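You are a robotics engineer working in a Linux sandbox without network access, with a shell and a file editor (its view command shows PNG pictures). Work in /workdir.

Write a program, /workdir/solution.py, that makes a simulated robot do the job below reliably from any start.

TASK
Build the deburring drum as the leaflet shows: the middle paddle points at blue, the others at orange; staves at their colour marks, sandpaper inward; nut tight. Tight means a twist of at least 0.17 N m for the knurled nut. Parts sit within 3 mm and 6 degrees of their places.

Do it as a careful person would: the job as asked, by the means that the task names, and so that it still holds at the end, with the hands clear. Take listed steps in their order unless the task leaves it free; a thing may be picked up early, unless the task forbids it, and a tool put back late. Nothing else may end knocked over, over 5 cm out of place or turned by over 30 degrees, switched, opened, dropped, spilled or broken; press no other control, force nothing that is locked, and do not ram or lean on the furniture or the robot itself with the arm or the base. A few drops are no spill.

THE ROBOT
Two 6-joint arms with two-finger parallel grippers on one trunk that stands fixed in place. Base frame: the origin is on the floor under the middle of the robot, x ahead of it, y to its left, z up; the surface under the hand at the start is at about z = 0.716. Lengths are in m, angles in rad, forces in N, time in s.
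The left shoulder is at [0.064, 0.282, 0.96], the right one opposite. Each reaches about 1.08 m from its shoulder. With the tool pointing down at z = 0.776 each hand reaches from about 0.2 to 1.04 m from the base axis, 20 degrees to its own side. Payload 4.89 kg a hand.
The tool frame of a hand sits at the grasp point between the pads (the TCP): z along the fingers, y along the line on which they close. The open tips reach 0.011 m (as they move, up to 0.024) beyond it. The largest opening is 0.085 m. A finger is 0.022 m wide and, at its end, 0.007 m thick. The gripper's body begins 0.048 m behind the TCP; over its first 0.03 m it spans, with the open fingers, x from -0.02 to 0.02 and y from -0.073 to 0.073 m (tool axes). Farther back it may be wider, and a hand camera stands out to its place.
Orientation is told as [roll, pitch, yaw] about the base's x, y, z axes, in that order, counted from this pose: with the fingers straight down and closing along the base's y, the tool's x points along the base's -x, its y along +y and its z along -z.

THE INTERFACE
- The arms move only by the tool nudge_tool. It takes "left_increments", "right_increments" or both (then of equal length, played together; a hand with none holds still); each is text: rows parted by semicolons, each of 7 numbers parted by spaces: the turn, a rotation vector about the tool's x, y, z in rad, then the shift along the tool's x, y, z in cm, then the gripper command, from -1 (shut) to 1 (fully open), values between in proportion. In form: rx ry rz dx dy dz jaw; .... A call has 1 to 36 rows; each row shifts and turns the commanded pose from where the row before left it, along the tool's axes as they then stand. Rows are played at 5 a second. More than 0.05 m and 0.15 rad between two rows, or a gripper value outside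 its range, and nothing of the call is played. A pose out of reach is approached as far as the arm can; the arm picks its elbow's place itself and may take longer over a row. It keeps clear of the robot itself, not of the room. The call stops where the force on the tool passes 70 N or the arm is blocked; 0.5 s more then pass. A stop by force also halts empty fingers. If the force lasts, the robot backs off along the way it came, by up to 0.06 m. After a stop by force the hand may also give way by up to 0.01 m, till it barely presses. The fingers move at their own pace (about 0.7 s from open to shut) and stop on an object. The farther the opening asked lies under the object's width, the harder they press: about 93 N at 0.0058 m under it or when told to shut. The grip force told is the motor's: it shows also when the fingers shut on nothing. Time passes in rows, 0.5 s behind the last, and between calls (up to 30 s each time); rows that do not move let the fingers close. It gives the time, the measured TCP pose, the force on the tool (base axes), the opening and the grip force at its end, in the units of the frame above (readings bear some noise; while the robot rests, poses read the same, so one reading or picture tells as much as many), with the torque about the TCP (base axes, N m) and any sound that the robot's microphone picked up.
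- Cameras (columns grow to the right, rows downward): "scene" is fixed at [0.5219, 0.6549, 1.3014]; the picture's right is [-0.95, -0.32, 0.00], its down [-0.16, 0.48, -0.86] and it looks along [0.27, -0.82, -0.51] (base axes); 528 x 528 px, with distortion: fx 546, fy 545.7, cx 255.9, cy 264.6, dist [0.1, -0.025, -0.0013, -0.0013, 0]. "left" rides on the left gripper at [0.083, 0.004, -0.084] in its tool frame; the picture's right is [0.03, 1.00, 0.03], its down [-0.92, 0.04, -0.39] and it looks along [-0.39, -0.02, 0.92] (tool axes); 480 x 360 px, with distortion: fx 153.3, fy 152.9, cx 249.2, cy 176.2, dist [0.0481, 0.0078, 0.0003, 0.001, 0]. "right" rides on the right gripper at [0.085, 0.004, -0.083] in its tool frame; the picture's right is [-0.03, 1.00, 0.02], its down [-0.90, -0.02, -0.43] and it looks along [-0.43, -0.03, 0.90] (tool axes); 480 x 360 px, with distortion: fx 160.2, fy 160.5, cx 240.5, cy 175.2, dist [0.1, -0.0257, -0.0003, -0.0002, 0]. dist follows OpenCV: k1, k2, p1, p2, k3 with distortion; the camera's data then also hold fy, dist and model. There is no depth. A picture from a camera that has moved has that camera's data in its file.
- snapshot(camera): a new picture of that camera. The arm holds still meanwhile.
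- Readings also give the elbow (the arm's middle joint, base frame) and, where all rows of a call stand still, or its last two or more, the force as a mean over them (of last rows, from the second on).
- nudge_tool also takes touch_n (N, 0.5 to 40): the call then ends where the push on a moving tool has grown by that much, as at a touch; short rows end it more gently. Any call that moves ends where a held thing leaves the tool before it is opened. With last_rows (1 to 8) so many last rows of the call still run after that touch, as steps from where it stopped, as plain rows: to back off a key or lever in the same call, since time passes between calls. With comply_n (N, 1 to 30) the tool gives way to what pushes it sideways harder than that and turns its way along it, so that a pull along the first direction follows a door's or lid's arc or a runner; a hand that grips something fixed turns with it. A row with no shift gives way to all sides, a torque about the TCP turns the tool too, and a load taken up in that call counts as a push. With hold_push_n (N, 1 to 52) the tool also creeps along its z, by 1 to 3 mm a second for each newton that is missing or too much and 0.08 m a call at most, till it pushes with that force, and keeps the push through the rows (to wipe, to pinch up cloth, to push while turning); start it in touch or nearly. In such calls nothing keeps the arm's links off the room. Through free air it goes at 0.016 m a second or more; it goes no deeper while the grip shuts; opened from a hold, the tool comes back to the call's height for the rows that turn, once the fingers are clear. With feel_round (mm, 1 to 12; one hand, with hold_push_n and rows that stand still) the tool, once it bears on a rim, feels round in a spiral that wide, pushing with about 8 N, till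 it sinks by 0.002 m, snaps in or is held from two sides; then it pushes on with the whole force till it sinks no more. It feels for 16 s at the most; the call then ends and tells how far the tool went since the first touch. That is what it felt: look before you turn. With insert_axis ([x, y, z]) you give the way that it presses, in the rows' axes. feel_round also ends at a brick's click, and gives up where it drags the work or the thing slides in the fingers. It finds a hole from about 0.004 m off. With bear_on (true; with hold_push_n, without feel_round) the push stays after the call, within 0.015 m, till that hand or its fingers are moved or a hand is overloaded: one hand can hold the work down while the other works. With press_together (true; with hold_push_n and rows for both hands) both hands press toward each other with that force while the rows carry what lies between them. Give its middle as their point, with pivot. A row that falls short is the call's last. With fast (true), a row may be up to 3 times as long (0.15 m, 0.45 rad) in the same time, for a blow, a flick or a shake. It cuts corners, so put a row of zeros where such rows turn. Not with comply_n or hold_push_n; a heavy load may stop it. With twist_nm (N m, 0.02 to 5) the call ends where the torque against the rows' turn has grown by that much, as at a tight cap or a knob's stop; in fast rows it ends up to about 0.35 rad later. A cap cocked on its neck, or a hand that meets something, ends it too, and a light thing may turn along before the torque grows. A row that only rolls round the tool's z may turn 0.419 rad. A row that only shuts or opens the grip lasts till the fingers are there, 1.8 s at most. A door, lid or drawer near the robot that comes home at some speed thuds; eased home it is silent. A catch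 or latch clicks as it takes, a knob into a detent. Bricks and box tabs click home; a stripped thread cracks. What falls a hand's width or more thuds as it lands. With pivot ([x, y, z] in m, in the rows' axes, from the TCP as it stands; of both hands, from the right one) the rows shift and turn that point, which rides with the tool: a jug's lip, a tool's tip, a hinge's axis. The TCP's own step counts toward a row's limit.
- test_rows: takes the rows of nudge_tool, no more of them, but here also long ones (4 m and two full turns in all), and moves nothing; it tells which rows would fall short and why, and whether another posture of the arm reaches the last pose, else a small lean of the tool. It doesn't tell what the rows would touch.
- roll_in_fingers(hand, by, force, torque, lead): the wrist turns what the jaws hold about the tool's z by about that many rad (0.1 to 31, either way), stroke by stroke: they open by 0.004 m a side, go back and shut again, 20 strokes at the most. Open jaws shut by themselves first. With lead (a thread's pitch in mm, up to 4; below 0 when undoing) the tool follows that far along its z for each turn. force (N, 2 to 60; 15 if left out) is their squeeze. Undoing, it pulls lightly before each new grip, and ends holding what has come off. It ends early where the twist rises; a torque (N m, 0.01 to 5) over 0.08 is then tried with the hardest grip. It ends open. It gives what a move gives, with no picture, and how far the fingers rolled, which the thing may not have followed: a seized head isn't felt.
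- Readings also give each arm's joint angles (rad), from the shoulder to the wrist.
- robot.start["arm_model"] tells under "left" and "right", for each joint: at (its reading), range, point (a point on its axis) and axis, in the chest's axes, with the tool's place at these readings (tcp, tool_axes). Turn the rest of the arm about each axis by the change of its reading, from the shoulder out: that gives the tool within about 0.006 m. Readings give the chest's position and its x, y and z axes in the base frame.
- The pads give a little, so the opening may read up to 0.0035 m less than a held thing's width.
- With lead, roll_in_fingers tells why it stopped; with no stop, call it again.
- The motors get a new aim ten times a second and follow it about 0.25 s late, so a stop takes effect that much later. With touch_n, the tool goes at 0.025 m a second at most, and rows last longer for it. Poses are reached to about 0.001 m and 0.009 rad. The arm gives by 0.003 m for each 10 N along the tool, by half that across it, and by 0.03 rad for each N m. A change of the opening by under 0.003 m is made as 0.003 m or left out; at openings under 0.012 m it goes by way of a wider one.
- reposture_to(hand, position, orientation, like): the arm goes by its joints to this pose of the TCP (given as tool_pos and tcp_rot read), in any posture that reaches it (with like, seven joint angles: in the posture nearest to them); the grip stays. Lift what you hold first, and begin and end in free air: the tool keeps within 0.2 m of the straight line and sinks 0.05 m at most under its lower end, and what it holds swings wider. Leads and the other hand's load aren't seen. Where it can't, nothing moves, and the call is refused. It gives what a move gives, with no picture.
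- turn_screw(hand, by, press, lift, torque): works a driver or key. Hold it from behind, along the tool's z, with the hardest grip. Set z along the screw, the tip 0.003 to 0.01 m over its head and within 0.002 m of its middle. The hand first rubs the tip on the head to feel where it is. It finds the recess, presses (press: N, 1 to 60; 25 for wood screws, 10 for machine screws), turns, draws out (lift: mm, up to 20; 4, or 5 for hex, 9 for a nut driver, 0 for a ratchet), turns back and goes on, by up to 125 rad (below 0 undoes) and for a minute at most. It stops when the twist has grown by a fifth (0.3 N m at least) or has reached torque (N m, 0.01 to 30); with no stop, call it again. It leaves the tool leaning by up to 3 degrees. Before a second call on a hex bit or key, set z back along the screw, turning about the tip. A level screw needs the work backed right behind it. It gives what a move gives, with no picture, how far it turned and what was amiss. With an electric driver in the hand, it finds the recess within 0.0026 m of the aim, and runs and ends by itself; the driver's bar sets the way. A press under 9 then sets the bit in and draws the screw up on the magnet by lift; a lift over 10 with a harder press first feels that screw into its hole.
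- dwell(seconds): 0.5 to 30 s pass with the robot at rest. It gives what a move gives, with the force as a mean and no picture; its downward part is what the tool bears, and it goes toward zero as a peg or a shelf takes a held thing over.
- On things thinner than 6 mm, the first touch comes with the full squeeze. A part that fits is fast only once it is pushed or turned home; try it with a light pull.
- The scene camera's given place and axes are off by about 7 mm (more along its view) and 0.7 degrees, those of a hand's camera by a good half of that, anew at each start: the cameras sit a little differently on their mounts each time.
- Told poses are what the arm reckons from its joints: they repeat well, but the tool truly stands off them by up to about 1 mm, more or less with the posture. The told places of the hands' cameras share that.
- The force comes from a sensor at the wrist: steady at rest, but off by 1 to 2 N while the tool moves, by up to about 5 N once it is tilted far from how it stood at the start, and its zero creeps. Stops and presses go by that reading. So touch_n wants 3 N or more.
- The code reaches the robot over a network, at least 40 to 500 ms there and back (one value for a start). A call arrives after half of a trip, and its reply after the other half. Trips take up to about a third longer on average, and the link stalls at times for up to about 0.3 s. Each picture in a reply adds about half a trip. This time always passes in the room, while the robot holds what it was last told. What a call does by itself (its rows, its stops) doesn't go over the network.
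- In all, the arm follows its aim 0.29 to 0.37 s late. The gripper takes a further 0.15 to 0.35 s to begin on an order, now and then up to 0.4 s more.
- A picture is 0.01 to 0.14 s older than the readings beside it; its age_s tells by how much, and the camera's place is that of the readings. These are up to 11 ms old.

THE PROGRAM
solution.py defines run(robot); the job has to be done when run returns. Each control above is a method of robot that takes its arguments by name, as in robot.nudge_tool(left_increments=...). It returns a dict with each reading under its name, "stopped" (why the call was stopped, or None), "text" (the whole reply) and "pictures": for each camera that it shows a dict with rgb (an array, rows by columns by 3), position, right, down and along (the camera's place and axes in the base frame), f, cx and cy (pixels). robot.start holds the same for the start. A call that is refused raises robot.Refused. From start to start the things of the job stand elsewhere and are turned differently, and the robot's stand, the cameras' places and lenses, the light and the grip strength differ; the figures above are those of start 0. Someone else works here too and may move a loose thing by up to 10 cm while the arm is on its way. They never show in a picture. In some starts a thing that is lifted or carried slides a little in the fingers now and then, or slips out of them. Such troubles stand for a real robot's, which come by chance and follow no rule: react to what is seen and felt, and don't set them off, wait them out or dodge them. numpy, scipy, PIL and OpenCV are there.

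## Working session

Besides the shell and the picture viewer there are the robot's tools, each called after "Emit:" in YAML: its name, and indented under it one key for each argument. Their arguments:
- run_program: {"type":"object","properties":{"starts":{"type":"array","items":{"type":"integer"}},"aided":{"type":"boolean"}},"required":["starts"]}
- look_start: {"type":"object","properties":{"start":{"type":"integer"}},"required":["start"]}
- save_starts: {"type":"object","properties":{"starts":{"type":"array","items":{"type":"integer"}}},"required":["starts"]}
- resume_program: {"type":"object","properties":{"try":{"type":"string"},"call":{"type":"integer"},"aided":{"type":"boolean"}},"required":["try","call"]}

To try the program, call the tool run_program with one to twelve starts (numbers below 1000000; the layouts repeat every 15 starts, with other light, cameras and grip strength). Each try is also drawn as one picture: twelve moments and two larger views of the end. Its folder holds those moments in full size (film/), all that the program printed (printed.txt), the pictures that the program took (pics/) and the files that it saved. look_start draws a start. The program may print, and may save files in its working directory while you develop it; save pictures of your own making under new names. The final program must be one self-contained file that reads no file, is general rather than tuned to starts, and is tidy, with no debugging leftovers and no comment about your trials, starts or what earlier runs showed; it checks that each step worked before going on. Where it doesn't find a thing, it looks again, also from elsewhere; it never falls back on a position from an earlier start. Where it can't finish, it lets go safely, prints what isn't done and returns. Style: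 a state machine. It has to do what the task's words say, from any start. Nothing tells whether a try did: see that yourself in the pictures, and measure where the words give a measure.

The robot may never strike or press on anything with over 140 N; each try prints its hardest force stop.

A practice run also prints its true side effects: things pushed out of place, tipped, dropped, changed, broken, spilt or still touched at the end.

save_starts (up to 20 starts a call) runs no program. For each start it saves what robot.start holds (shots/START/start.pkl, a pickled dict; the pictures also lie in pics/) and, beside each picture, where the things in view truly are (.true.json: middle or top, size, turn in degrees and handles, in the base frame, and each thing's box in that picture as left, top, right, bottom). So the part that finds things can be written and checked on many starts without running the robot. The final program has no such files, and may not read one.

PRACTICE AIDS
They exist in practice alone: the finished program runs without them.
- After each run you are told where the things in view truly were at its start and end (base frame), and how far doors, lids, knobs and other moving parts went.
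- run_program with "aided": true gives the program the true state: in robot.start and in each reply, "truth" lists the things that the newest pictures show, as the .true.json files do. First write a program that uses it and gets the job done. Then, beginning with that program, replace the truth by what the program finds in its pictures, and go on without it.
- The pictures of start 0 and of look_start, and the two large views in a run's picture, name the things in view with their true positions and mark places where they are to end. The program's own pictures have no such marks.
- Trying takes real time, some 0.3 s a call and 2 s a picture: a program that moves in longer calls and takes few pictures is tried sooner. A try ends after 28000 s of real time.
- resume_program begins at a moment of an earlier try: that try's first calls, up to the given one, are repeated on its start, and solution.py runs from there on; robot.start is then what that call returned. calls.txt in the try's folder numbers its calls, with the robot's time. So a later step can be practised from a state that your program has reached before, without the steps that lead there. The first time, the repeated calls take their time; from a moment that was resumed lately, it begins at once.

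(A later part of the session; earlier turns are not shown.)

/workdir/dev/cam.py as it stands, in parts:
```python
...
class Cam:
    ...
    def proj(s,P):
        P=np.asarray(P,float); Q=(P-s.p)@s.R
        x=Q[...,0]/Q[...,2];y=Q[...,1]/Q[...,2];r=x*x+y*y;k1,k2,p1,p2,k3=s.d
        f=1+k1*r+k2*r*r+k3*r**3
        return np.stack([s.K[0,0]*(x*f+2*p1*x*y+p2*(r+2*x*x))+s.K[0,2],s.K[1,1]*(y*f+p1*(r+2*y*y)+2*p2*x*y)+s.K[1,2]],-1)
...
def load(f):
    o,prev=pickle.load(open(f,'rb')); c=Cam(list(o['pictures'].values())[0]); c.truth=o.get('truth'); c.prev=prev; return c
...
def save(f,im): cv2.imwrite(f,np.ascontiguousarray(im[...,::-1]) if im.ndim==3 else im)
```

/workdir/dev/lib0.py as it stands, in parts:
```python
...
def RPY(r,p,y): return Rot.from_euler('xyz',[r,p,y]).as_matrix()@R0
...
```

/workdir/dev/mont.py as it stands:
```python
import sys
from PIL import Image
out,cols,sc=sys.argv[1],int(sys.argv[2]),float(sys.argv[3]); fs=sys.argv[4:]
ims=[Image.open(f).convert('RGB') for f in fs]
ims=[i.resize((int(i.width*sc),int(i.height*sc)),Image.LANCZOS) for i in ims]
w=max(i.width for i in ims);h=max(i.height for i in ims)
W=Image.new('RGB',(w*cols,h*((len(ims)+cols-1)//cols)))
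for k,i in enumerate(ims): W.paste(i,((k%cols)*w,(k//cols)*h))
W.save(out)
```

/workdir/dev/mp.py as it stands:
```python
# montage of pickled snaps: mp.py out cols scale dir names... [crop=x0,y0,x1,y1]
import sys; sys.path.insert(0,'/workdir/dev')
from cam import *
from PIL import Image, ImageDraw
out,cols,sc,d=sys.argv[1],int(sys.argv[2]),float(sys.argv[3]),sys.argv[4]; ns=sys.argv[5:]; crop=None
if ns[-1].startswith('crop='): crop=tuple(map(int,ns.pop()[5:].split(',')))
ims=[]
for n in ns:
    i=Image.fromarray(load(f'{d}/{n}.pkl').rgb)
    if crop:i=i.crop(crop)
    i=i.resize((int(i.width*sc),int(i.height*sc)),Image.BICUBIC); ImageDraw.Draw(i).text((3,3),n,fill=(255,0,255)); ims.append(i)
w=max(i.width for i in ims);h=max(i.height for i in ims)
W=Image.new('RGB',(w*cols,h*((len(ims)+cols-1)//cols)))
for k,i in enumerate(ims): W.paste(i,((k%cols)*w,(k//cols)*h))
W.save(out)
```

View /workdir/v/a.png

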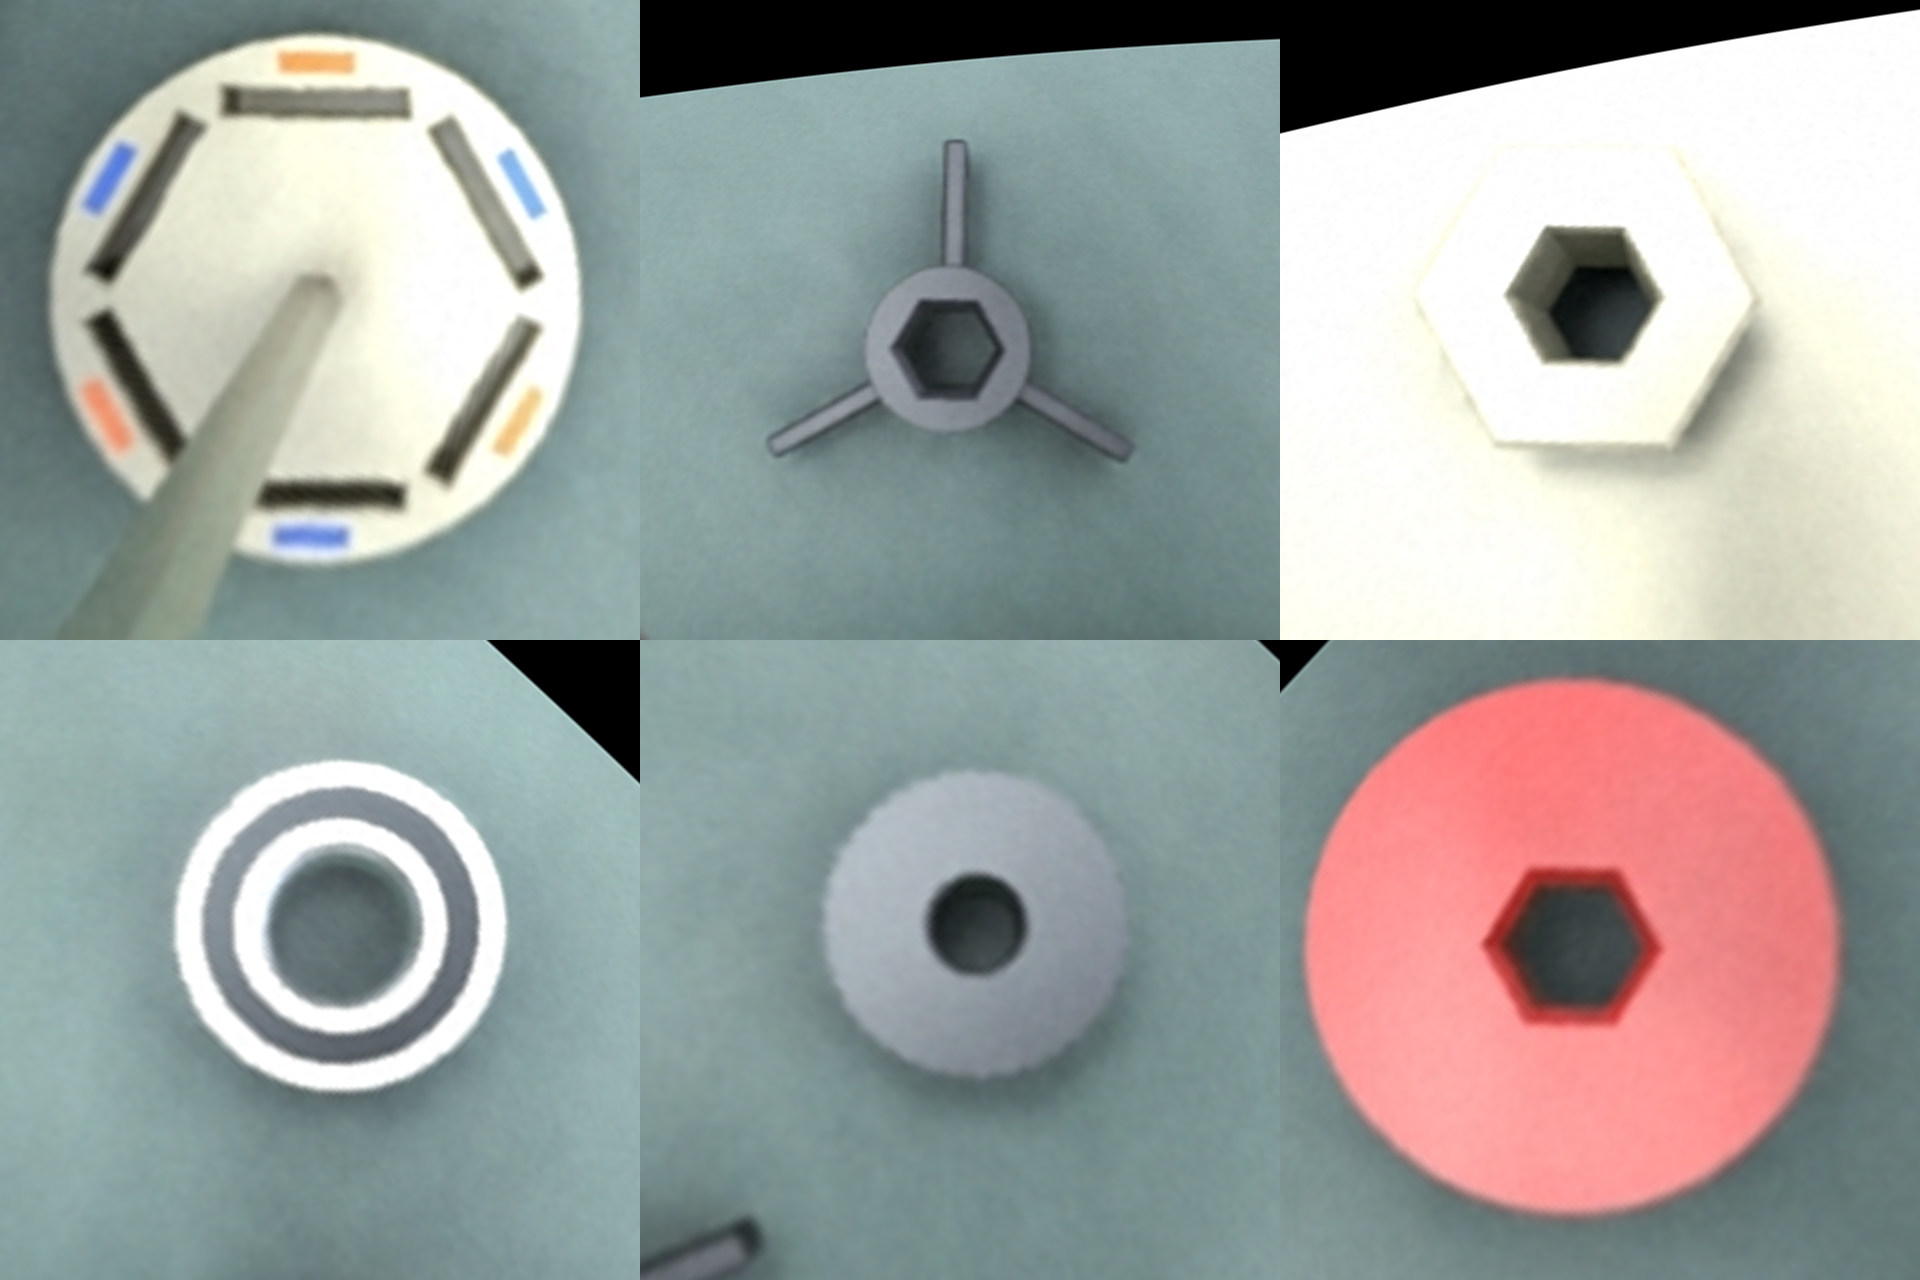

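```bash
cd /workdir/dev; cat > cal0.py <<'E'
from cam import *
from scipy.spatial.transform import Rotation as Rot
from scipy.optimize import least_squares
import copy
np.set_printoptions(precision=3,suppress=True,linewidth=160)
def rz(a): return Rot.from_rotvec([0,0,a]).as_matrix()
def rect(r0,r1,h,nl,ns):
    P=[];N=[]
    for t in np.linspace(-.85,.85,nl): P+=[[r0,t*h,0],[r1,t*h,0]];N+=[[1,0,0],[-1,0,0]]
    for t in np.linspace(.35,.65,ns): P+=[[r0+t*(r1-r0),h,0],[r0+t*(r1-r0),-h,0]];N+=[[0,-1,0],[0,1,0]]
    return np.array(P),np.array(N,float)
def model(g):
    R,r0,r1,h,m0,m1,mh=g
    a=np.linspace(0,2*np.pi,72,endpoint=False);N=[np.c_[np.cos(a),np.sin(a),0*a]];P=[N[0]*R]
    for k in range(6):
        for p,n in (rect(r0,r1,h,9,2),rect(m0,m1,mh,3,2)):
            P.append(p@rz(k*np.pi/3).T);N.append(n@rz(k*np.pi/3).T)
    return np.vstack(P),np.vstack(N)
def corr(c,d,e=None):
    k=copy.copy(c);k.p=c.p+c.R@d[:3];k.R=c.R@Rot.from_rotvec(d[3:6]).as_matrix()
    if e is not None: k.p=k.p+e[:3];k.R=Rot.from_rotvec(e[3:6]).as_matrix()@k.R
    return k
def hits(c,P,N,reach):
    img=cv2.GaussianBlur(c.rgb.min(2).astype(np.float32),(0,0),0.5)
    u=c.proj(P);t=c.proj(P+1e-4*np.cross([0,0,1],N))-u;o=c.proj(P+1e-4*N)-u
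    n=np.c_[-t[:,1],t[:,0]];n/=np.linalg.norm(n,axis=1)[:,None];n*=np.sign((n*o).sum(1))[:,None]
    s=np.arange(-reach-.5,reach+.51,.125);m=(u[:,None]+s[None,:,None]*n[:,None]).astype(np.float32)
    v=cv2.remap(img,m[...,0],m[...,1],cv2.INTER_CUBIC);g=v[:,:-8]-v[:,8:];k=g.argmax(1)
    ok=(k>0)&(k<g.shape[1]-1)&(g.max(1)>15)
    return u+n*s[4:-4][k][:,None],n,ok
def calib(cs,b0,g0,R):
    K=len(cs);x=np.r_[np.zeros(6),b0,g0,np.zeros(7*K)]
    def un(x,k):
        P,N=model(np.r_[R,x[10:16]]);Rz=rz(x[9]);e=x[16+7*k:23+7*k]
        return corr(cs[k],x[:6],e),P@Rz.T+x[6:9],N@Rz.T,e[6]
    for reach in (6,4,2,1.5,1.5):
        H=[hits(*un(x,k)[:3],reach) for k in range(K)]
        def res(x):
            r=[]
            for k in range(K):
                c,P,N,b=un(x,k);q,n,ok=H[k];e=(((c.proj(P)-q)*n).sum(1)+b)[ok]/0.3
                r.append(e/np.sqrt(1+(e/reach)**2/2)**.5)
            return np.r_[np.concatenate(r),x[:3]/.004,x[3:6]/.007,(x[16:].reshape(K,7)/[5e-4,5e-4,5e-4,2e-3,2e-3,2e-3,.5]).ravel()]
        r=least_squares(res,x,x_scale='jac',max_nfev=10);x=r.x
    return x
if __name__=='__main__':
    d='../runs/005_start7/';ns=['b%d'%k for k in range(10)]+['n0','p0','h2'][:2]
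    cs=[load(d+n+'.pkl') for n in ns]
    x=calib(cs,[0.788,-0.113,0.731,np.radians(113+90)],[.0435,.0515,.0235,.055,.060,.0095],0.0645)
    print('mount',x[:3]*1e3,np.degrees(x[3:6]));print('base',x[6:9]*1e3,np.degrees(x[9]));print('geom',x[10:16]*1e3)
    for n,e in zip(ns,x[16:].reshape(-1,7)): print(n,e[:3]*1e3,e[3:6]*1e3,e[6].round(2))
    np.save('cal7.npy',x)
E
time python3 cal0.py
```

```text
mount [ 1.647  2.651 -0.415] [-0.66   0.306 -0.648]
base [ 787.66  -112.995  733.784] 202.97636068232396
geom [44.019 52.83  23.898 55.454 52.817  5.223]
b0 [-0.209  0.082 -0.269] [0.2   0.658 0.01 ] 0.68
b1 [-0.143 -0.137 -0.268] [-0.132  0.194  0.182] 0.62
b2 [-0.127 -0.104  0.002] [-0.238 -0.251 -0.066] 0.55
b3 [0.069 0.069 0.088] [ 0.485  0.372 -0.847] 0.54
b4 [-0.235 -0.188 -0.024] [-0.808  0.36   0.236] 0.59
b5 [ 0.089  0.055 -0.279] [0.327 0.418 0.727] 0.46
b6 [ 0.349  0.011 -0.263] [ 1.366  0.55  -0.23 ] 0.61
b7 [-0.014  0.038  0.239] [ 0.785 -0.379 -1.318] 0.56
b8 [-0.16  -0.088  0.09 ] [-0.239 -0.717  0.743] 0.61
b9 [0.031 0.36  0.099] [ 0.317 -0.699  0.021] 0.59
n0 [-0.021 -0.064  0.161] [-0.547  1.404  0.835] 1.02
p0 [ 0.373 -0.038  0.428] [ 0.888 -1.652  1.082] 0.93
real	0m22.734s
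user	0m27.371s
sys	0m0.116s
```

```bash
cd /workdir/dev; export OMP_NUM_THREADS=1 OPENBLAS_NUM_THREADS=1; cat > cal1.py <<'E'
from cal0 import *
x0=np.load('cal7.npy')
d='../runs/005_start7/'
def genfit(cs,f,x,img,reaches=(2,1.5,1,1),mount=None,pol=True):
    K=len(cs);n=len(x);x=np.r_[x,x0[:6] if mount is None else mount,np.zeros(7*K)]
    def un(x,k):
        P,N=f(x[:n]);e=x[n+6+7*k:n+13+7*k]
        return corr(cs[k],x[n:n+6] if mount is None else mount,e),P,N,e[6]
    for reach in reaches:
        H=[]
        for k in range(K):
            c,P,N,b=un(x,k); H.append(hits2(c,img(c.rgb.astype(np.float32)),P,N,reach,pol))
        def res(x):
            r=[];P,N=f(x[:n])
            for k in range(K):
                e=x[n+6+7*k:n+13+7*k];c=corr(cs[k],x[n:n+6] if mount is None else mount,e);q,nn,ok=H[k];e=(((c.proj(P)-q)*nn).sum(1)+e[6]*pol)[ok]/0.3
                r.append(e/np.sqrt(1+(e/reach)**2/2)**.5)
            return np.r_[np.concatenate(r),x[n:n+3]/.004,x[n+3:n+6]/.007,(x[n+6:].reshape(K,7)/[3e-4,3e-4,3e-4,1e-3,1e-3,1e-3,.5]).ravel()]
        r=least_squares(res,x,x_scale='jac',max_nfev=6);x=r.x
    print('rms',np.sqrt(np.mean(r.fun**2)),'bias',x[n+6:].reshape(K,7)[:,6])
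    return x[:n],x[n:n+6]
def hits2(c,img,P,N,reach,pol):
    img=cv2.GaussianBlur(img,(0,0),0.5)
    u=c.proj(P);t=c.proj(P+1e-4*np.cross([0,0,1],N))-u;o=c.proj(P+1e-4*N)-u
    n=np.c_[-t[:,1],t[:,0]];n/=np.linalg.norm(n,axis=1)[:,None];n*=np.sign((n*o).sum(1))[:,None]
    s=np.arange(-reach-.5,reach+.51,.125);m=(u[:,None]+s[None,:,None]*n[:,None]).astype(np.float32)
    v=cv2.remap(img,m[...,0],m[...,1],cv2.INTER_CUBIC);g=v[:,:-8]-v[:,8:]
    if not pol:g=np.linalg.norm(g,axis=2)
    k=g.argmax(1)
    ok=(k>0)&(k<g.shape[1]-1)&(g.max(1)>8)
    return u+n*s[4:-4][k][:,None],n,ok
if __name__=='__main__':
    cs=[load(d+n+'.pkl') for n in ['b%d'%k for k in range(10)]+['n0','p0']]
    def f(x):
        P,N=model(x[4:]);return P@rz(x[3]).T+x[:3],N@rz(x[3]).T
    for img in (lambda a:a.min(2),lambda a:255*(a.min(2)/255)**2.2):
        x,m=genfit(cs,f,np.r_[x0[6:10],.0645,.044,.0528,.0239,.0555,.0615,.0098],img)
        print(x*1e3,m*1e3)
    np.save('m7.npy',m)
    def top(name,ctr,z,yaw,w,px=640):
        c=corr(load(d+name+'.pkl'),m);a=np.radians(yaw)
        return c.rect([*ctr,z],[np.cos(a),np.sin(a),0],[np.sin(a),-np.cos(a),0],w,w,w/px*0.9999)[:px,:px]
    def side(name,ctr,z,w,px=640):
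        c=corr(load(d+name+'.pkl'),m);v=np.r_[ctr,0]-c.p;u=np.cross(v,[0,0,1]);u/=np.linalg.norm(u)
        print(name,'elev',np.degrees(np.arctan2(c.p[2]-z,np.linalg.norm(v[:2]))),np.linalg.norm(v[:2]),c.p)
        return c.rect([*ctr,z],u,[0,0,-1],w,w,w/px*0.9999)[:px,:px]
    ims=[side('b6',x[:2],0.86,0.064),side('b8',x[:2],0.86,0.064),side('p6',(0.641,-0.031),0.729,0.08),side('u6',(0.619,0.152),0.729,0.08),side('d6',(0.788,-0.296),0.729,0.16),side('u6',(0.695,0.14),0.765,0.128)]
    save('../v/a.png',np.vstack([np.hstack(ims[:3]),np.hstack(ims[3:])]))
E
time python3 cal1.py
```

```text
rms 0.6160909983767726 bias [0.525 0.472 0.407 0.388 0.441 0.345 0.44  0.392 0.409 0.267 0.477 0.419]
[ 787.693 -112.983  733.856 3544.278   64.805   44.277   52.683   23.781   55.806   61.662    9.81 ] [  1.894   2.923  -0.593 -10.425   4.834 -13.284]
rms 0.6273527385643791 bias [0.459 0.402 0.261 0.209 0.343 0.196 0.281 0.219 0.237 0.141 0.314 0.353]
[ 787.679 -113.026  733.696 3542.861   64.746   44.159   52.882   23.971   55.827   61.601    9.818] [  2.101   2.614  -0.515 -11.404   3.507 -12.267]
b6 elev 41.444078059258686 0.07752606991807928 [ 0.711 -0.106  0.928]
b8 elev 1.914151320484962 0.15138471687156801 [ 0.636 -0.105  0.865]
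p6 elev 33.09781728405745 0.08333534250463474 [ 0.558 -0.025  0.783]
u6 elev 33.29407214803281 0.08303045936217134 [0.536 0.159 0.784]
d6 elev 25.360508796285156 0.12412200191596429 [ 0.664 -0.288  0.788]
u6 elev 6.611507013782726 0.15985613631622145 [0.536 0.159 0.784]
real	0m6.479s
user	0m6.340s
sys	0m0.148s
```

View /workdir/v/a.png

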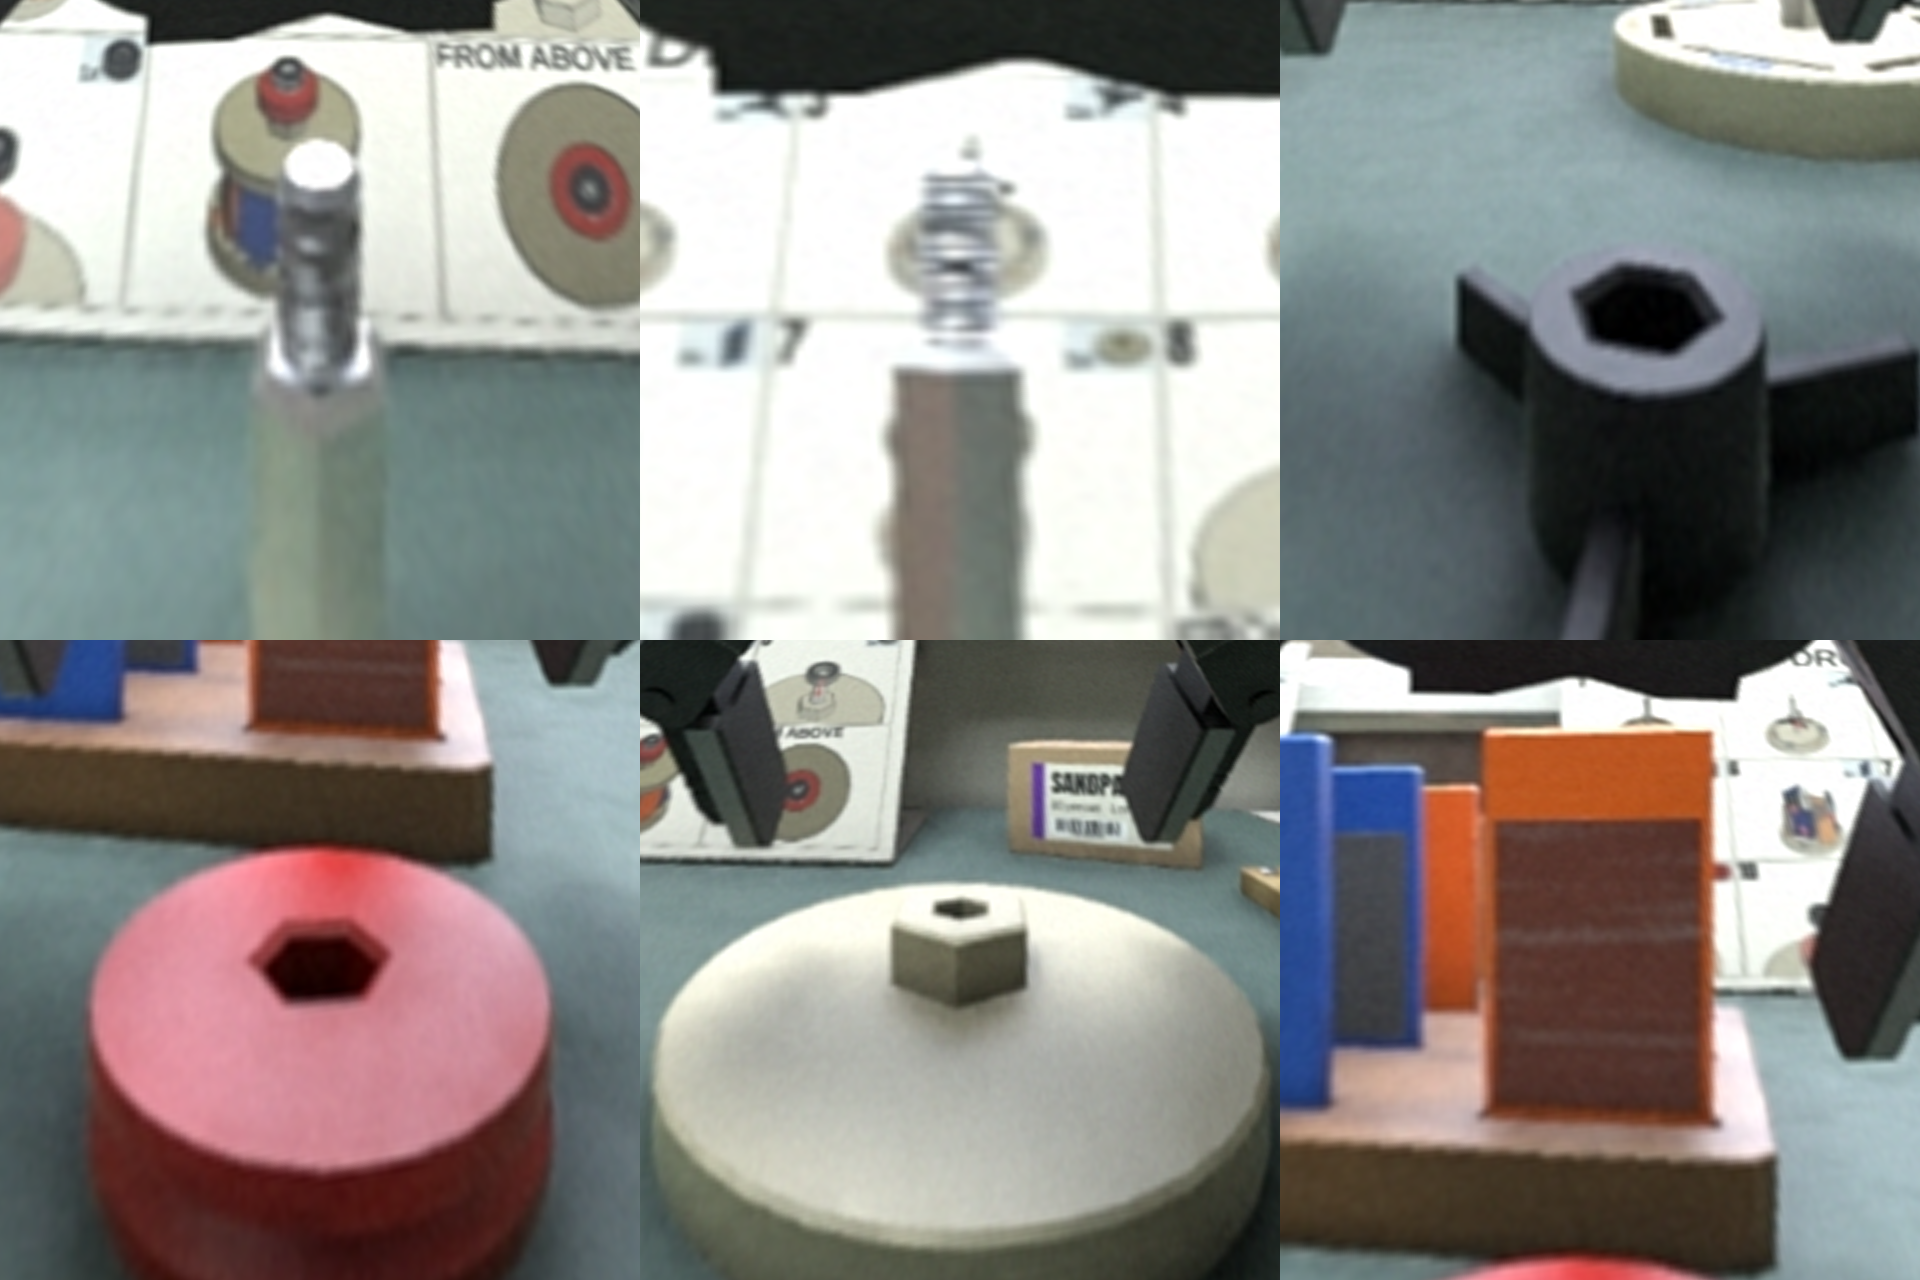

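```bash
cd /workdir/dev; export OMP_NUM_THREADS=1 OPENBLAS_NUM_THREADS=1; cat > cal2.py <<'E'
from cal1 import *
m=np.load('m7.npy')
def circ(r,z,n=36,sg=1):
    a=np.linspace(0,2*np.pi,n,endpoint=False);N=np.c_[np.cos(a),np.sin(a),0*a];return N*r+[0,0,z],N*sg
def hexa(af,z,sg=1):
    P=[];N=[]
    for k in range(6):
        for t in (-.6,-.2,.2,.6): P.append(rz(k*np.pi/3)@[af/2,t*af*.2887,z]);N.append(rz(k*np.pi/3)@[sg,0,0])
    return np.array(P),np.array(N)
def blades(r0,r1,t,z):
    P=[];N=[]
    for k in range(3):
        R=rz(k*2*np.pi/3)
        for r in np.linspace(r0+.004,r1-.002,6):
            for s in(1,-1):P.append(R@[r,s*t/2,z]);N.append(R@[0,s,0])
        for s in (-.2,0,.2):P.append(R@[r1,s*t,z]);N.append(R@[1,0,0])
    return np.array(P),np.array(N)
def place(x,*parts):
    return np.vstack([p[0] for p in parts])@rz(x[2]).T+[x[0],x[1],0.7129],np.vstack([p[1] for p in parts])@rz(x[2]).T
def go(name,ns,f,x,**k):
    x,_=genfit([load(d+n+'.pkl') for n in ns.split()],f,np.array(x),lambda a:a,mount=m,pol=False,**k)
    print(name,x[:2]*1e3,np.degrees(x[2]).round(1),x[3:]*1e3/1.06)
go('paddle hubr h af L t zb','p0 p1 p4 p2 p5 p6 n0 g0',lambda x:place(x,circ(x[3],x[4]),hexa(x[5],x[4],-1),blades(x[3],x[6],x[7],x[8])),[0.641,-0.031,np.radians(41),.013,.022,.0158,.036,.004,.013],reaches=(3,2,1.5,1,1))
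go('nut r h bore','n0 n1 n4 n2 g0 p1 b9',lambda x:place(x,circ(x[3],x[4]),circ(x[5],x[4],24,-1)),[0.673,-0.15,0,.0155,.0155,.005])
go('brg r h r2 r3 bore','g0 g1 g3 g4 g2 n1',lambda x:place(x,circ(x[3],x[4]),circ(x[5],x[4]),circ(x[6],x[4]),circ(x[7],x[4])),[0.595,-0.135,0,.017,.0095,.014,.011,.0085])
go('pul r h af','u0 u1 u4 u2 u5 u6',lambda x:place(x,circ(x[3],x[4]),hexa(x[5],x[4],-1)),[0.619,0.152,0,.027,.017,.0158])
go('disc R t hubaf h af','d0 d1 d3 d4 d2 d5 d6 n0 b6',lambda x:place(x,circ(x[3],x[4],72),hexa(x[5],x[6]),hexa(x[7],x[6],-1)),[0.788,-0.296,np.radians(83),.064,.0135,.03,.03,.0145],reaches=(3,2,1.5,1,1))
E
time python3 cal2.py; cd ..; python3 - <<'E'
import json,glob,numpy as np
for s in range(15):
    t=json.load(open(f'shots/{s}/pics/000_scene.true.json'))['things']
    b=[x for x in t if x['name']=='drum base'][0]; sc=(b['size'][0]/.122+b['size'][2]/.1543)/2
    st=[x for x in t if x['name']=='sanding stave'];a=np.radians(st[0]['yaw']);c=np.array([x['centre'][:2] for x in st]);c-=c.mean(0)
    u=c@[np.cos(a),np.sin(a)];v=c@[-np.sin(a),np.cos(a)]
    print(s,round(sc,3),np.round(np.abs(u).mean()/sc*1e3,1),np.round(np.sort(np.abs(v))[2:].mean()/sc*1e3,1),np.round(np.array(st[0]['size'])/sc*1e3,1),[(x['name'],x['size']) for x in t if x['name'] in('stave rack','leaflet','stock box')])
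E
```

```text
rms 1.074986469323403 bias [ 0. -0. -0. -0.  0. -0. -0.  0.]
paddle hubr h af L t zb [640.57  -31.304] 40.4 [12.007 20.391 15.947 33.196  2.54  10.779]
rms 0.8694834931800092 bias [-0.  0.  0. -0.  0.  0.  0.]
nut r h bore [ 673.046 -149.966] 2162.4 [14.582 14.259  4.643]
rms 0.6449498414170759 bias [ 0.  0. -0. -0.  0.  0.]
brg r h r2 r3 bore [ 595.562 -135.081] 1438.7 [15.885  8.431 13.306 10.255  7.898]
rms 0.6122841940299147 bias [-0.  0. -0. -0.  0.  0.]
pul r h af [618.957 151.468] 0.1 [25.645 15.543 14.842]
rms 0.7793905895927387 bias [-0.  0. -0. -0.  0. -0.  0.  0.  0.]
disc R t hubaf h af [ 788.122 -296.081] 82.8 [62.043 12.218 28.697 26.931 13.061]
0 0.941 38.2 52.2 [43.6  6.4 88.2] []
1 0.981 38.1 52.1 [42.8  6.1 88.7] []
2 1.05 38.1 51.9 [42.9  5.7 87.7] []
3 1.017 38.2 52.4 [43.3  5.9 88.5] []
4 1.002 38.2 52.3 [42.9  6.  88.8] [('stave rack', [0.141, 0.141, 0.02])]
5 0.992 38.0 52.3 [43.4  6.1 87.7] []
6 1.064 37.7 52.1 [43.2  5.6 88.3] []
7 1.057 38.4 52.2 [43.5  5.7 88. ] []
8 0.995 38.2 52.3 [43.2  6.  88.4] []
9 0.941 38.2 52.0 [43.6  6.4 88.2] []
10 0.937 37.9 52.3 [42.7  6.4 88.6] []
11 0.974 38.1 52.4 [43.1  6.2 88.3] []
12 0.952 38.1 52.3 [43.1  6.3 88.3] []
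13 0.974 38.4 52.2 [43.1  6.2 88.3] []
14 0.999 38.1 52.1 [43.   6.  88.1] []
real	0m5.717s
user	0m5.555s
sys	0m0.156s
```

```bash
cd /workdir
cd dev; python3 - <<'E'
from cam import *
from lib0 import *
import glob
np.set_printoptions(precision=2,suppress=True)
A=[]
for f in sorted(glob.glob('../runs/005_start7/[bpngd]*.pkl')):
    c=load(f);o=c.prev;R=RPY(*o['right_tcp_rot']);p=np.array(o['right_tool_pos'])
    A.append(np.r_[1e3*R.T@(c.p-p),1e3*Rot.from_matrix(R.T@c.R).as_rotvec()])
A=np.array(A);print(A.mean(0),A.std(0));print((A-A.mean(0))[:12])
E
head -c 100 /dev/null; grep "move err" ../runs/005_start7/printed.txt | head -14
```

```text
[  80.      4.62  -82.03 -338.75 -280.58 1504.39] [0.31 0.29 0.35 1.39 1.48 1.12]
[[-0.2  -0.3  -0.04 -1.41  1.31 -1.53]
 [-0.11 -0.03  0.43  0.27 -1.12  2.21]
 [-0.21  0.53  0.07  0.64 -1.48  1.18]
 [-0.02  0.17  0.28  1.45  1.11  2.76]
 [ 0.28  0.11  0.18 -1.28 -1.48 -1.28]
 [-0.62  0.31 -0.39  1.22 -0.51  0.55]
 [-0.43 -0.13 -0.62  0.44 -0.96 -0.85]
 [-0.53  0.06  0.1   1.15  1.51  1.54]
 [ 0.3   0.18  0.64  1.01 -2.85 -0.71]
 [ 0.09 -0.74  0.26  0.57 -1.49 -0.47]
 [ 0.27  0.01 -0.82 -1.54 -0.8   0.82]
 [-0.06  0.12  0.24 -2.55 -1.96  1.1 ]]
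move err mm [-0.8 -0.4  0.6] [-0.004  0.002 -0.   ] t 2.3 []
move err mm [-0.3  0.4 -0.2] [-0.002 -0.002  0.   ] t 4.4 []
move err mm [ 0.7 -0.3  0.1] [-0.002 -0.003 -0.002] t 8.8 []
move err mm [-0.5  0.6  0.7] [0.    0.    0.004] t 12.4 []
move err mm [ 0.2 -0.7 -1.3] [-0.003 -0.002 -0.001] t 16.0 []
move err mm [-0.4  0.3  0.2] [-0.005 -0.001  0.   ] t 19.7 []
move err mm [ 0.7 -0.3 -0.3] [-0.002 -0.007  0.   ] t 24.6 []
move err mm [-1.   0.3  0. ] [-0.004  0.005  0.002] t 26.4 []
move err mm [ 0.1  0.5 -0.6] [ 0.003  0.002 -0.007] t 27.9 []
move err mm [ 0.4 -0.1  0.9] [ 0.    -0.001  0.004] t 29.9 []
move err mm [-0.3  0.2  0.2] [-0.001 -0.005 -0.004] t 31.7 []
move err mm [ 0.2  0.3 -0.6] [0.    0.006 0.004] t 33.2 []
move err mm [ 0.9 -1.   0.8] [0.007 0.001 0.   ] t 35.3 []
move err mm [ 0.1  0.2 -0.4] [-0.    -0.004  0.002] t 36.3 []
```

```bash
cd /workdir; cat > dev/lib1.py <<'E'
import numpy as np, cv2, pickle, time
from scipy.spatial.transform import Rotation as Rot
np.set_printoptions(precision=3,suppress=True,linewidth=160)
R0=np.diag([-1.,1,-1])
def RPY(r,p,y): return Rot.from_euler('xyz',[r,p,y]).as_matrix()@R0
def rz(a): return Rot.from_rotvec([0,0,a]).as_matrix()
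UP=np.array([0,0,1.])
class Arm:
    def __init__(s,robot,hand):
        s.r=robot; s.h=hand; s.upd(robot.start); s.sync(); s.jaw=1.0 if s.w>0.08 else -1
    def sync(s): s.p=s.mp.copy(); s.R=s.mR.copy()
    def upd(s,o):
        s.o=o
        s.mp=np.array(o[s.h+'_tool_pos']); s.mR=RPY(*o[s.h+'_tcp_rot']); s.w=o[s.h+'_grip_width']; s.F=np.array(o[s.h+'_force']); s.M=np.array(o[s.h+'_moment'])
        return o
    def say(s,tag):
        o=s.o;ex={k:v for k,v in o.items() if not(k.startswith(('left_','right_','chest')) or 'joints allow' in k or k in('text','time','truth','pictures')) and v is not None}
        print(tag,'t',o['time'],'p',1e3*s.mp,'err',1e3*(s.mp-s.p),1e3*Rot.from_matrix(s.mR@s.R.T).as_rotvec().round(3),'w',s.w,o[s.h+'_gripper_force'],'F',s.F,s.M,ex)
    def rows(s,rows,**kw):
        t='; '.join(' '.join('%.6f'%v for v in r) for r in rows)
        o=s.upd(s.r.nudge_tool(**{s.h+'_increments':t},**kw))
        for r in rows:
            s.p=s.p+s.R@np.array(r[3:6])/100; s.R=s.R@Rot.from_rotvec(r[:3]).as_matrix()
        if o['stopped'] or 'hold_push_n' in kw or 'comply_n' in kw: s.sync()
        return o
    def plan(s,p,R,step=0.04,rstep=0.14):
        d=np.array(p)-s.p; rv=Rot.from_matrix(s.R.T@R).as_rotvec()
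        n=int(max(1,np.ceil(np.linalg.norm(d)/step),np.ceil(np.linalg.norm(rv)/rstep)))
        out=[];Rc=s.R
        for i in range(n):
            out.append([*(rv/n),*(100*Rc.T@d/n),s.jaw]); Rc=Rc@Rot.from_rotvec(rv/n).as_matrix()
        return out
    def move(s,p,R=None,step=0.04,tag='',**kw):
        if R is None:R=s.R
        rows=s.plan(p,R,step)
        while rows:
            o=s.rows(rows[:36],**kw); rows=rows[36:]
            if o['stopped']: break
        s.say('move '+tag)
        return o
    def grip(s,w):
        s.jaw=max(-1,min(1,w/0.085*2-1))
        o=s.rows([[0]*6+[s.jaw]]); s.say('grip %.4f'%w); return o
    def snap(s,name,cam=None):
        o=s.r.snapshot(camera=cam or s.h)
        pickle.dump((o,dict(s.o,cp=s.p,cR=s.R)),open(name+'.pkl','wb'))
        return o
def truth(o,name): return [t for t in o['truth'] if t['name']==name]
def show(o,*names):
    for t in o['truth']:
        if t['name'] in names: print('   TRUE',t['name'],t['centre'],t['yaw'],t['tilt'],t['foot_top_z'])
E
cat > dev/e1.py <<'E'
def run(robot):
    A=Arm(robot,'right'); L=Arm(robot,'left')
    T=lambda n,i=0:np.array(truth(robot.start,n)[i]['centre'])
    L.move([0.5,0.55,1.05],RPY(0,0,0))
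    z0=0.7127; b=T('drum base'); b[2]=z0
    A.move(b+UP*.3,RPY(0,0,0)); A.move(b+UP*.135)
    rng=np.random.default_rng(0)
    for k in range(16):
        A.move(b+UP*.135+rng.normal(size=3)*(0.0006 if k<10 else 0.003)); A.snap('j%d'%k)
    for w in (0.07,0.05,0.04,0.03,0.02,0.016): A.grip(w)
    A.grip(0.04)
    A.move(b+UP*.13,RPY(0,0,np.radians(-7)))
    A.grip(0.008)
    A.rows([[0]*6+[A.jaw]]*3);A.say('rest')
    A.move(A.p+UP*0.01)
    A.rows([[0]*6+[A.jaw]]*3);A.say('rest')
    A.move(A.p+[0,0.085,0],rz(0.8)@A.R,step=0.02)
    A.move(A.p-UP*0.02,step=0.002,touch_n=4)
    print(A.o['text'])
    A.rows([[0]*6+[A.jaw]]*3);A.say('rest')
    A.grip(0.04); A.move(A.p+UP*.1); show(A.snap('e'),'drum base')
E
cat dev/lib1.py dev/e1.py > solution.py
```

```text
(no output)
```

Emit:
run_program:
  starts: [7]
  aided: true

```text
start 7: the program ran to its end; ended at 56 s after 53 calls; force stops 0; side effects: none; picture: runs/006_start7/film.png
truly, at the start (base frame, m): drum base middle [0.788, -0.113, 0.794], turned 113.0 degrees; sanding stave middle [0.749, 0.127, 0.765], turned -105.0 degrees; sanding stave middle [0.768, 0.205, 0.765], turned -104.0 degrees; sanding stave middle [0.695, 0.14, 0.765], turned -104.0 degrees; sanding stave middle [0.715, 0.219, 0.765], turned 76.0 degrees; sanding stave middle [0.822, 0.192, 0.765], turned 76.0 degrees; sanding stave middle [0.802, 0.113, 0.765], turned 76.0 degrees; drum paddle middle [0.59, -0.315, 0.724], turned 113.0 degrees; drum paddle middle [0.641, -0.031, 0.724], turned -49.0 degrees; drum paddle middle [0.608, -0.194, 0.724], turned 54.0 degrees; drum end disc middle [0.788, -0.296, 0.727], turned -7.0 degrees; ball bearing middle [0.595, -0.135, 0.717], turned 106.0 degrees; drive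 pulley middle [0.619, 0.152, 0.721], turned -90.0 degrees; knurled nut middle [0.673, -0.15, 0.721], turned -12.0 degrees; thumb nut middle [0.666, 0.275, 0.721], turned -131.0 degrees; thumb nut middle [0.752, 0.287, 0.721], turned -94.0 degrees
truly, at the end (base frame, m): drum base middle [0.788, -0.028, 0.794], turned 159.0 degrees; sanding stave middle [0.749, 0.127, 0.765], turned -105.0 degrees; sanding stave middle [0.768, 0.205, 0.765], turned -104.0 degrees; sanding stave middle [0.695, 0.14, 0.765], turned -104.0 degrees; sanding stave middle [0.715, 0.219, 0.765], turned 76.0 degrees; sanding stave middle [0.822, 0.192, 0.765], turned 76.0 degrees; sanding stave middle [0.802, 0.113, 0.765], turned 76.0 degrees; drum paddle middle [0.59, -0.315, 0.724], turned 113.0 degrees; drum paddle middle [0.641, -0.031, 0.724], turned -49.0 degrees; drum paddle middle [0.608, -0.194, 0.724], turned 54.0 degrees; drum end disc middle [0.788, -0.296, 0.727], turned -7.0 degrees; ball bearing middle [0.595, -0.135, 0.717], turned 106.0 degrees; drive pulley middle [0.619, 0.152, 0.721], turned -90.0 degrees; knurled nut middle [0.673, -0.15, 0.721], turned -12.0 degrees; leaflet middle [1.033, -0.077, 0.826], turned -97.0 degrees; stave rack middle [0.758, 0.166, 0.723], turned -104.0 degrees
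9  0.7] [ 0.13 -0.01  0.  ] {}
grip 0.0080 t 42.2 p [ 787.9 -113.   843. ] err [-0.1  0.   0.3] [ 0.  0. -2.] w 0.0129 28.9 F [ 0.1 -1.2  1.2] [0.13 0.04 0.01] {}
rest t 43.6 p [ 787.9 -113.   843. ] err [-0.1  0.   0.3] [ 0.  0. -2.] w 0.0129 29.9 F [-0.1 -1.3  1. ] [ 0.14 -0.11  0.01] {}
move  t 44.7 p [ 787.8 -112.9  850.9] err [-0.2  0.1 -1.8] [ 0.  0. -3.] w 0.0129 29.4 F [-0.7 -0.1 -4.9] [ 0.02 -0.06  0.  ] {}
rest t 46.2 p [ 788.  -112.8  852.3] err [ 0.   0.2 -0.4] [ 0.  0. -3.] w 0.0129 30.5 F [ 0.8  0.5 -4.5] [-0.07  0.11  0.  ] {}
move  t 48.3 p [788.1 -27.9 852.3] err [ 0.1  0.1 -0.4] [ 1. -4. -3.] w 0.0129 29.7 F [ 0.  -0.3 -4.2] [ 0.06  0.   -0.01] {}
move  t 50.7 p [788.6 -28.1 843. ] err [0. 0. 0.] [0. 0. 0.] w 0.0129 29.4 F [ 0.3  0.  -4.1] [-0.01  0.06 -0.01] {'stopped': "stopped in row 8 (right hand): the force on the tool changed by as much as was asked; the commanded pose now lies on the row's line, as far along as the tool got", 'stopped in row 8 (right hand)': "the force on the tool changed by as much as was asked; the commanded pose now lies on the row's line, as far along as the tool got"}
time: 50.7
left_tool_pos: [0.5004, 0.5497, 1.0502]
left_tcp_rot: [0.0, 0.0, 0.0]
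left_force: [0.0, -0.6, 0.0]
left_moment: [0.08, -0.01, 0.0]
left_grip_width: 0.0851
left_gripper_force: 0.0
left_joint angles: [-0.583, -0.099, 0.0, 1.904, 1.803, 1.571, -0.581]
left_elbow: [0.029, 0.391, 1.3829]
right_tool_pos: [0.7886, -0.0281, 0.843]
right_tcp_rot: [0.0, -0.002, 0.672]
right_force: [0.3, 0.0, -4.1]
right_moment: [-0.01, 0.06, -0.01]
right_grip_width: 0.0129
right_gripper_force: 29.4
right_joint angles: [0.332, 0.942, 0.0, 0.951, 1.897, 1.571, -0.342]
right_elbow: [0.383, -0.302, 1.21]
right joints allow a turn about the tool's z of: [3.316, -2.618]
chest position: [0.0002, -0.0, 0.9599]
chest axes: [[1.0, 0.0, -0.0002], [0.0, 1.0, 0.0], [0.0002, 0.0, 1.0]]
stopped in row 8 (right hand): the force on the tool changed by as much as was asked; the commanded pose now lies on the row's line, as far along as the tool got
rest t 52.2 p [787.9 -27.9 842.9] err [-0.7  0.2 -0.1] [ 1. -2.  2.] w 0.0129 29.7 F [ 0.1 -0.2 -2.4] [ 0.04 -0.01  0.  ] {}
grip 0.0400 t 53.6 p [787.9 -27.9 843. ] err [-0.7  0.2  0. ] [ 1. -1.  9.] w 0.0403 0.0 F [ 0.3 -0.1  1.1] [0.02 0.05 0.01] {}
move  t 55.1 p [788.5 -28.1 942.4] err [-0.1  0.  -0.6] [ 1. -1.  9.] w 0.0403 0.1 F [ 0.8 -0.4  0.4] [0.06 0.12 0.  ] {}
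   TRUE drum base [0.788, -0.028, 0.794] 159.0 0 [0.713, 0.876]
```

```bash
cd /workdir/dev; export OMP_NUM_THREADS=1 OPENBLAS_NUM_THREADS=1; grep grip ../runs/006_start7/printed.txt | grep "^grip" | cut -c1-110; cat > j.py <<'E'
from cal1 import *
from lib1 import RPY
m=np.load('m7.npy')
g=np.array([64.78,44.25,52.7,23.8,55.8,61.65,9.81])/1e3
P,N=model(g);A=[]
for k in range(16):
    c0=load(f'../runs/006_start7/j{k}.pkl');c=corr(c0,m);x=np.array([.7877,-.113,.7338,3.544,.4,0,0])
    def W(x): 
        R=Rot.from_rotvec([x[5],x[6],0]).as_matrix()@rz(x[3]);return P@R.T+x[:3],N@R.T
    for reach in(2,1.5,1):
        q,n,ok=hits2(c,c.rgb.min(2).astype(np.float32),*W(x),reach,True)
        x=least_squares(lambda x:np.r_[(((c.proj(W(x)[0])-q)*n).sum(1)+x[4])[ok],x[5:]*1e3],x,loss='cauchy',f_scale=.3,x_scale='jac').x
    o=c0.prev;mt=np.array([.080,.00462,-.08203])
    cmd=o['cp']+o['cR']@mt;rd=np.array(o['right_tool_pos'])+RPY(*o['right_tcp_rot'])@mt
    A.append(np.r_[(c0.p-cmd),np.array(o['right_tool_pos'])-o['cp'],x[:3],Rot.from_matrix(c0.R@o['cR'].T).as_rotvec()]*1e3)
A=np.array(A);print((A-A.mean(0)).round(2));print(A.std(0))
E
python3 j.py
```

```text
grip 0.0700 t 30.8 p [ 787.  -108.6  854. ] err [-0.058  0.026  0.419] [0. 0. 0.] w 0.0703 0.0 F [ 0.5 -0.6  0
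grip 0.0500 t 32.2 p [ 787.  -108.6  854. ] err [-0.058  0.026  0.419] [0. 0. 0.] w 0.05 0.2 F [ 0.5 -0.4  0.5
grip 0.0400 t 33.6 p [ 787.  -108.6  854. ] err [-0.058  0.026  0.419] [0. 0. 0.] w 0.04 0.1 F [ 0.6 -0.5  0.8
grip 0.0300 t 34.9 p [ 787.  -108.6  854. ] err [-0.058  0.026  0.419] [0. 0. 0.] w 0.03 0.1 F [ 0.4 -0.5  0.4
grip 0.0200 t 36.3 p [ 787.  -108.5  854. ] err [-0.058  0.126  0.419] [0. 0. 0.] w 0.02 0.1 F [ 0.6 -0.8  0.9
grip 0.0160 t 37.5 p [ 787.  -108.6  854. ] err [-0.058  0.026  0.419] [0. 0. 0.] w 0.0163 0.2 F [ 0.6 -0.9  1
grip 0.0400 t 39.0 p [ 787.  -108.6  854. ] err [-0.058  0.026  0.419] [0. 0. 0.] w 0.0403 0.1 F [ 0.5 -0.5  1
grip 0.0080 t 42.2 p [ 787.9 -113.   843. ] err [-0.1  0.   0.3] [ 0.  0. -2.] w 0.0129 28.9 F [ 0.1 -1.2  1.2
grip 0.0400 t 53.6 p [787.9 -27.9 843. ] err [-0.7  0.2  0. ] [ 1. -1.  9.] w 0.0403 0.0 F [ 0.3 -0.1  1.1] [0
[[-0.37 -0.17 -0.38 -0.31 -0.09 -0.47 -0.06  0.03 -0.16  0.01  0.18 -0.06]
 [-0.36  0.07 -0.31 -0.29  0.15 -0.3  -0.08  0.09 -0.21 -0.02  0.14 -0.05]
 [ 0.22  0.08  0.43 -0.01 -0.04  0.24  0.11  0.23 -0.05  0.22  0.4   0.1 ]
 [ 0.26  0.02  0.08  0.33  0.21  0.09  0.06 -0.04  0.04 -0.01 -0.13  0.  ]
 [-0.2   0.18 -0.14 -0.14  0.16 -0.24 -0.06  0.05  0.22 -0.06 -0.07 -0.3 ]
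 [-0.15 -0.32  0.1  -0.29  0.06  0.3   0.01 -0.34 -0.03 -0.17  0.2   0.02]
 [ 0.36 -0.07 -0.01  0.22 -0.09 -0.01  0.02  0.07  0.03 -0.07 -0.05 -0.06]
 [ 0.29 -0.45 -0.2   0.45 -0.47 -0.3  -0.21 -0.03  0.03 -0.06 -0.06 -0.25]
 [-0.14  0.49  0.56  0.03  0.38  0.56 -0.2   0.13  0.09  0.    0.03  0.04]
 [-0.04  0.13 -0.02 -0.08  0.01 -0.02  0.04  0.07  0.04  0.17 -0.15  0.12]
 [ 0.13 -0.12  0.59  0.2  -0.24  0.69 -0.04 -0.12  0.12  0.08 -0.06  0.13]
 [-0.02 -0.39 -0.26 -0.05 -0.41 -0.25  0.14  0.02 -0.08  0.08 -0.2  -0.04]
 [ 0.47  0.34 -0.24  0.43  0.42 -0.34  0.13 -0.09 -0.04  0.03  0.06  0.1 ]
 [-0.37  0.43 -0.23 -0.21  0.21 -0.33 -0.08  0.03  0.11 -0.25  0.28  0.11]
 [-0.23 -0.39  0.42 -0.17 -0.31  0.72  0.06 -0.11 -0.17  0.23 -0.25 -0.06]
 [ 0.15  0.18 -0.37 -0.09  0.06 -0.37  0.16  0.    0.05 -0.19 -0.33  0.21]]
[0.266 0.285 0.32  0.245 0.253 0.383 0.109 0.124 0.112 0.133 0.193 0.131]
```

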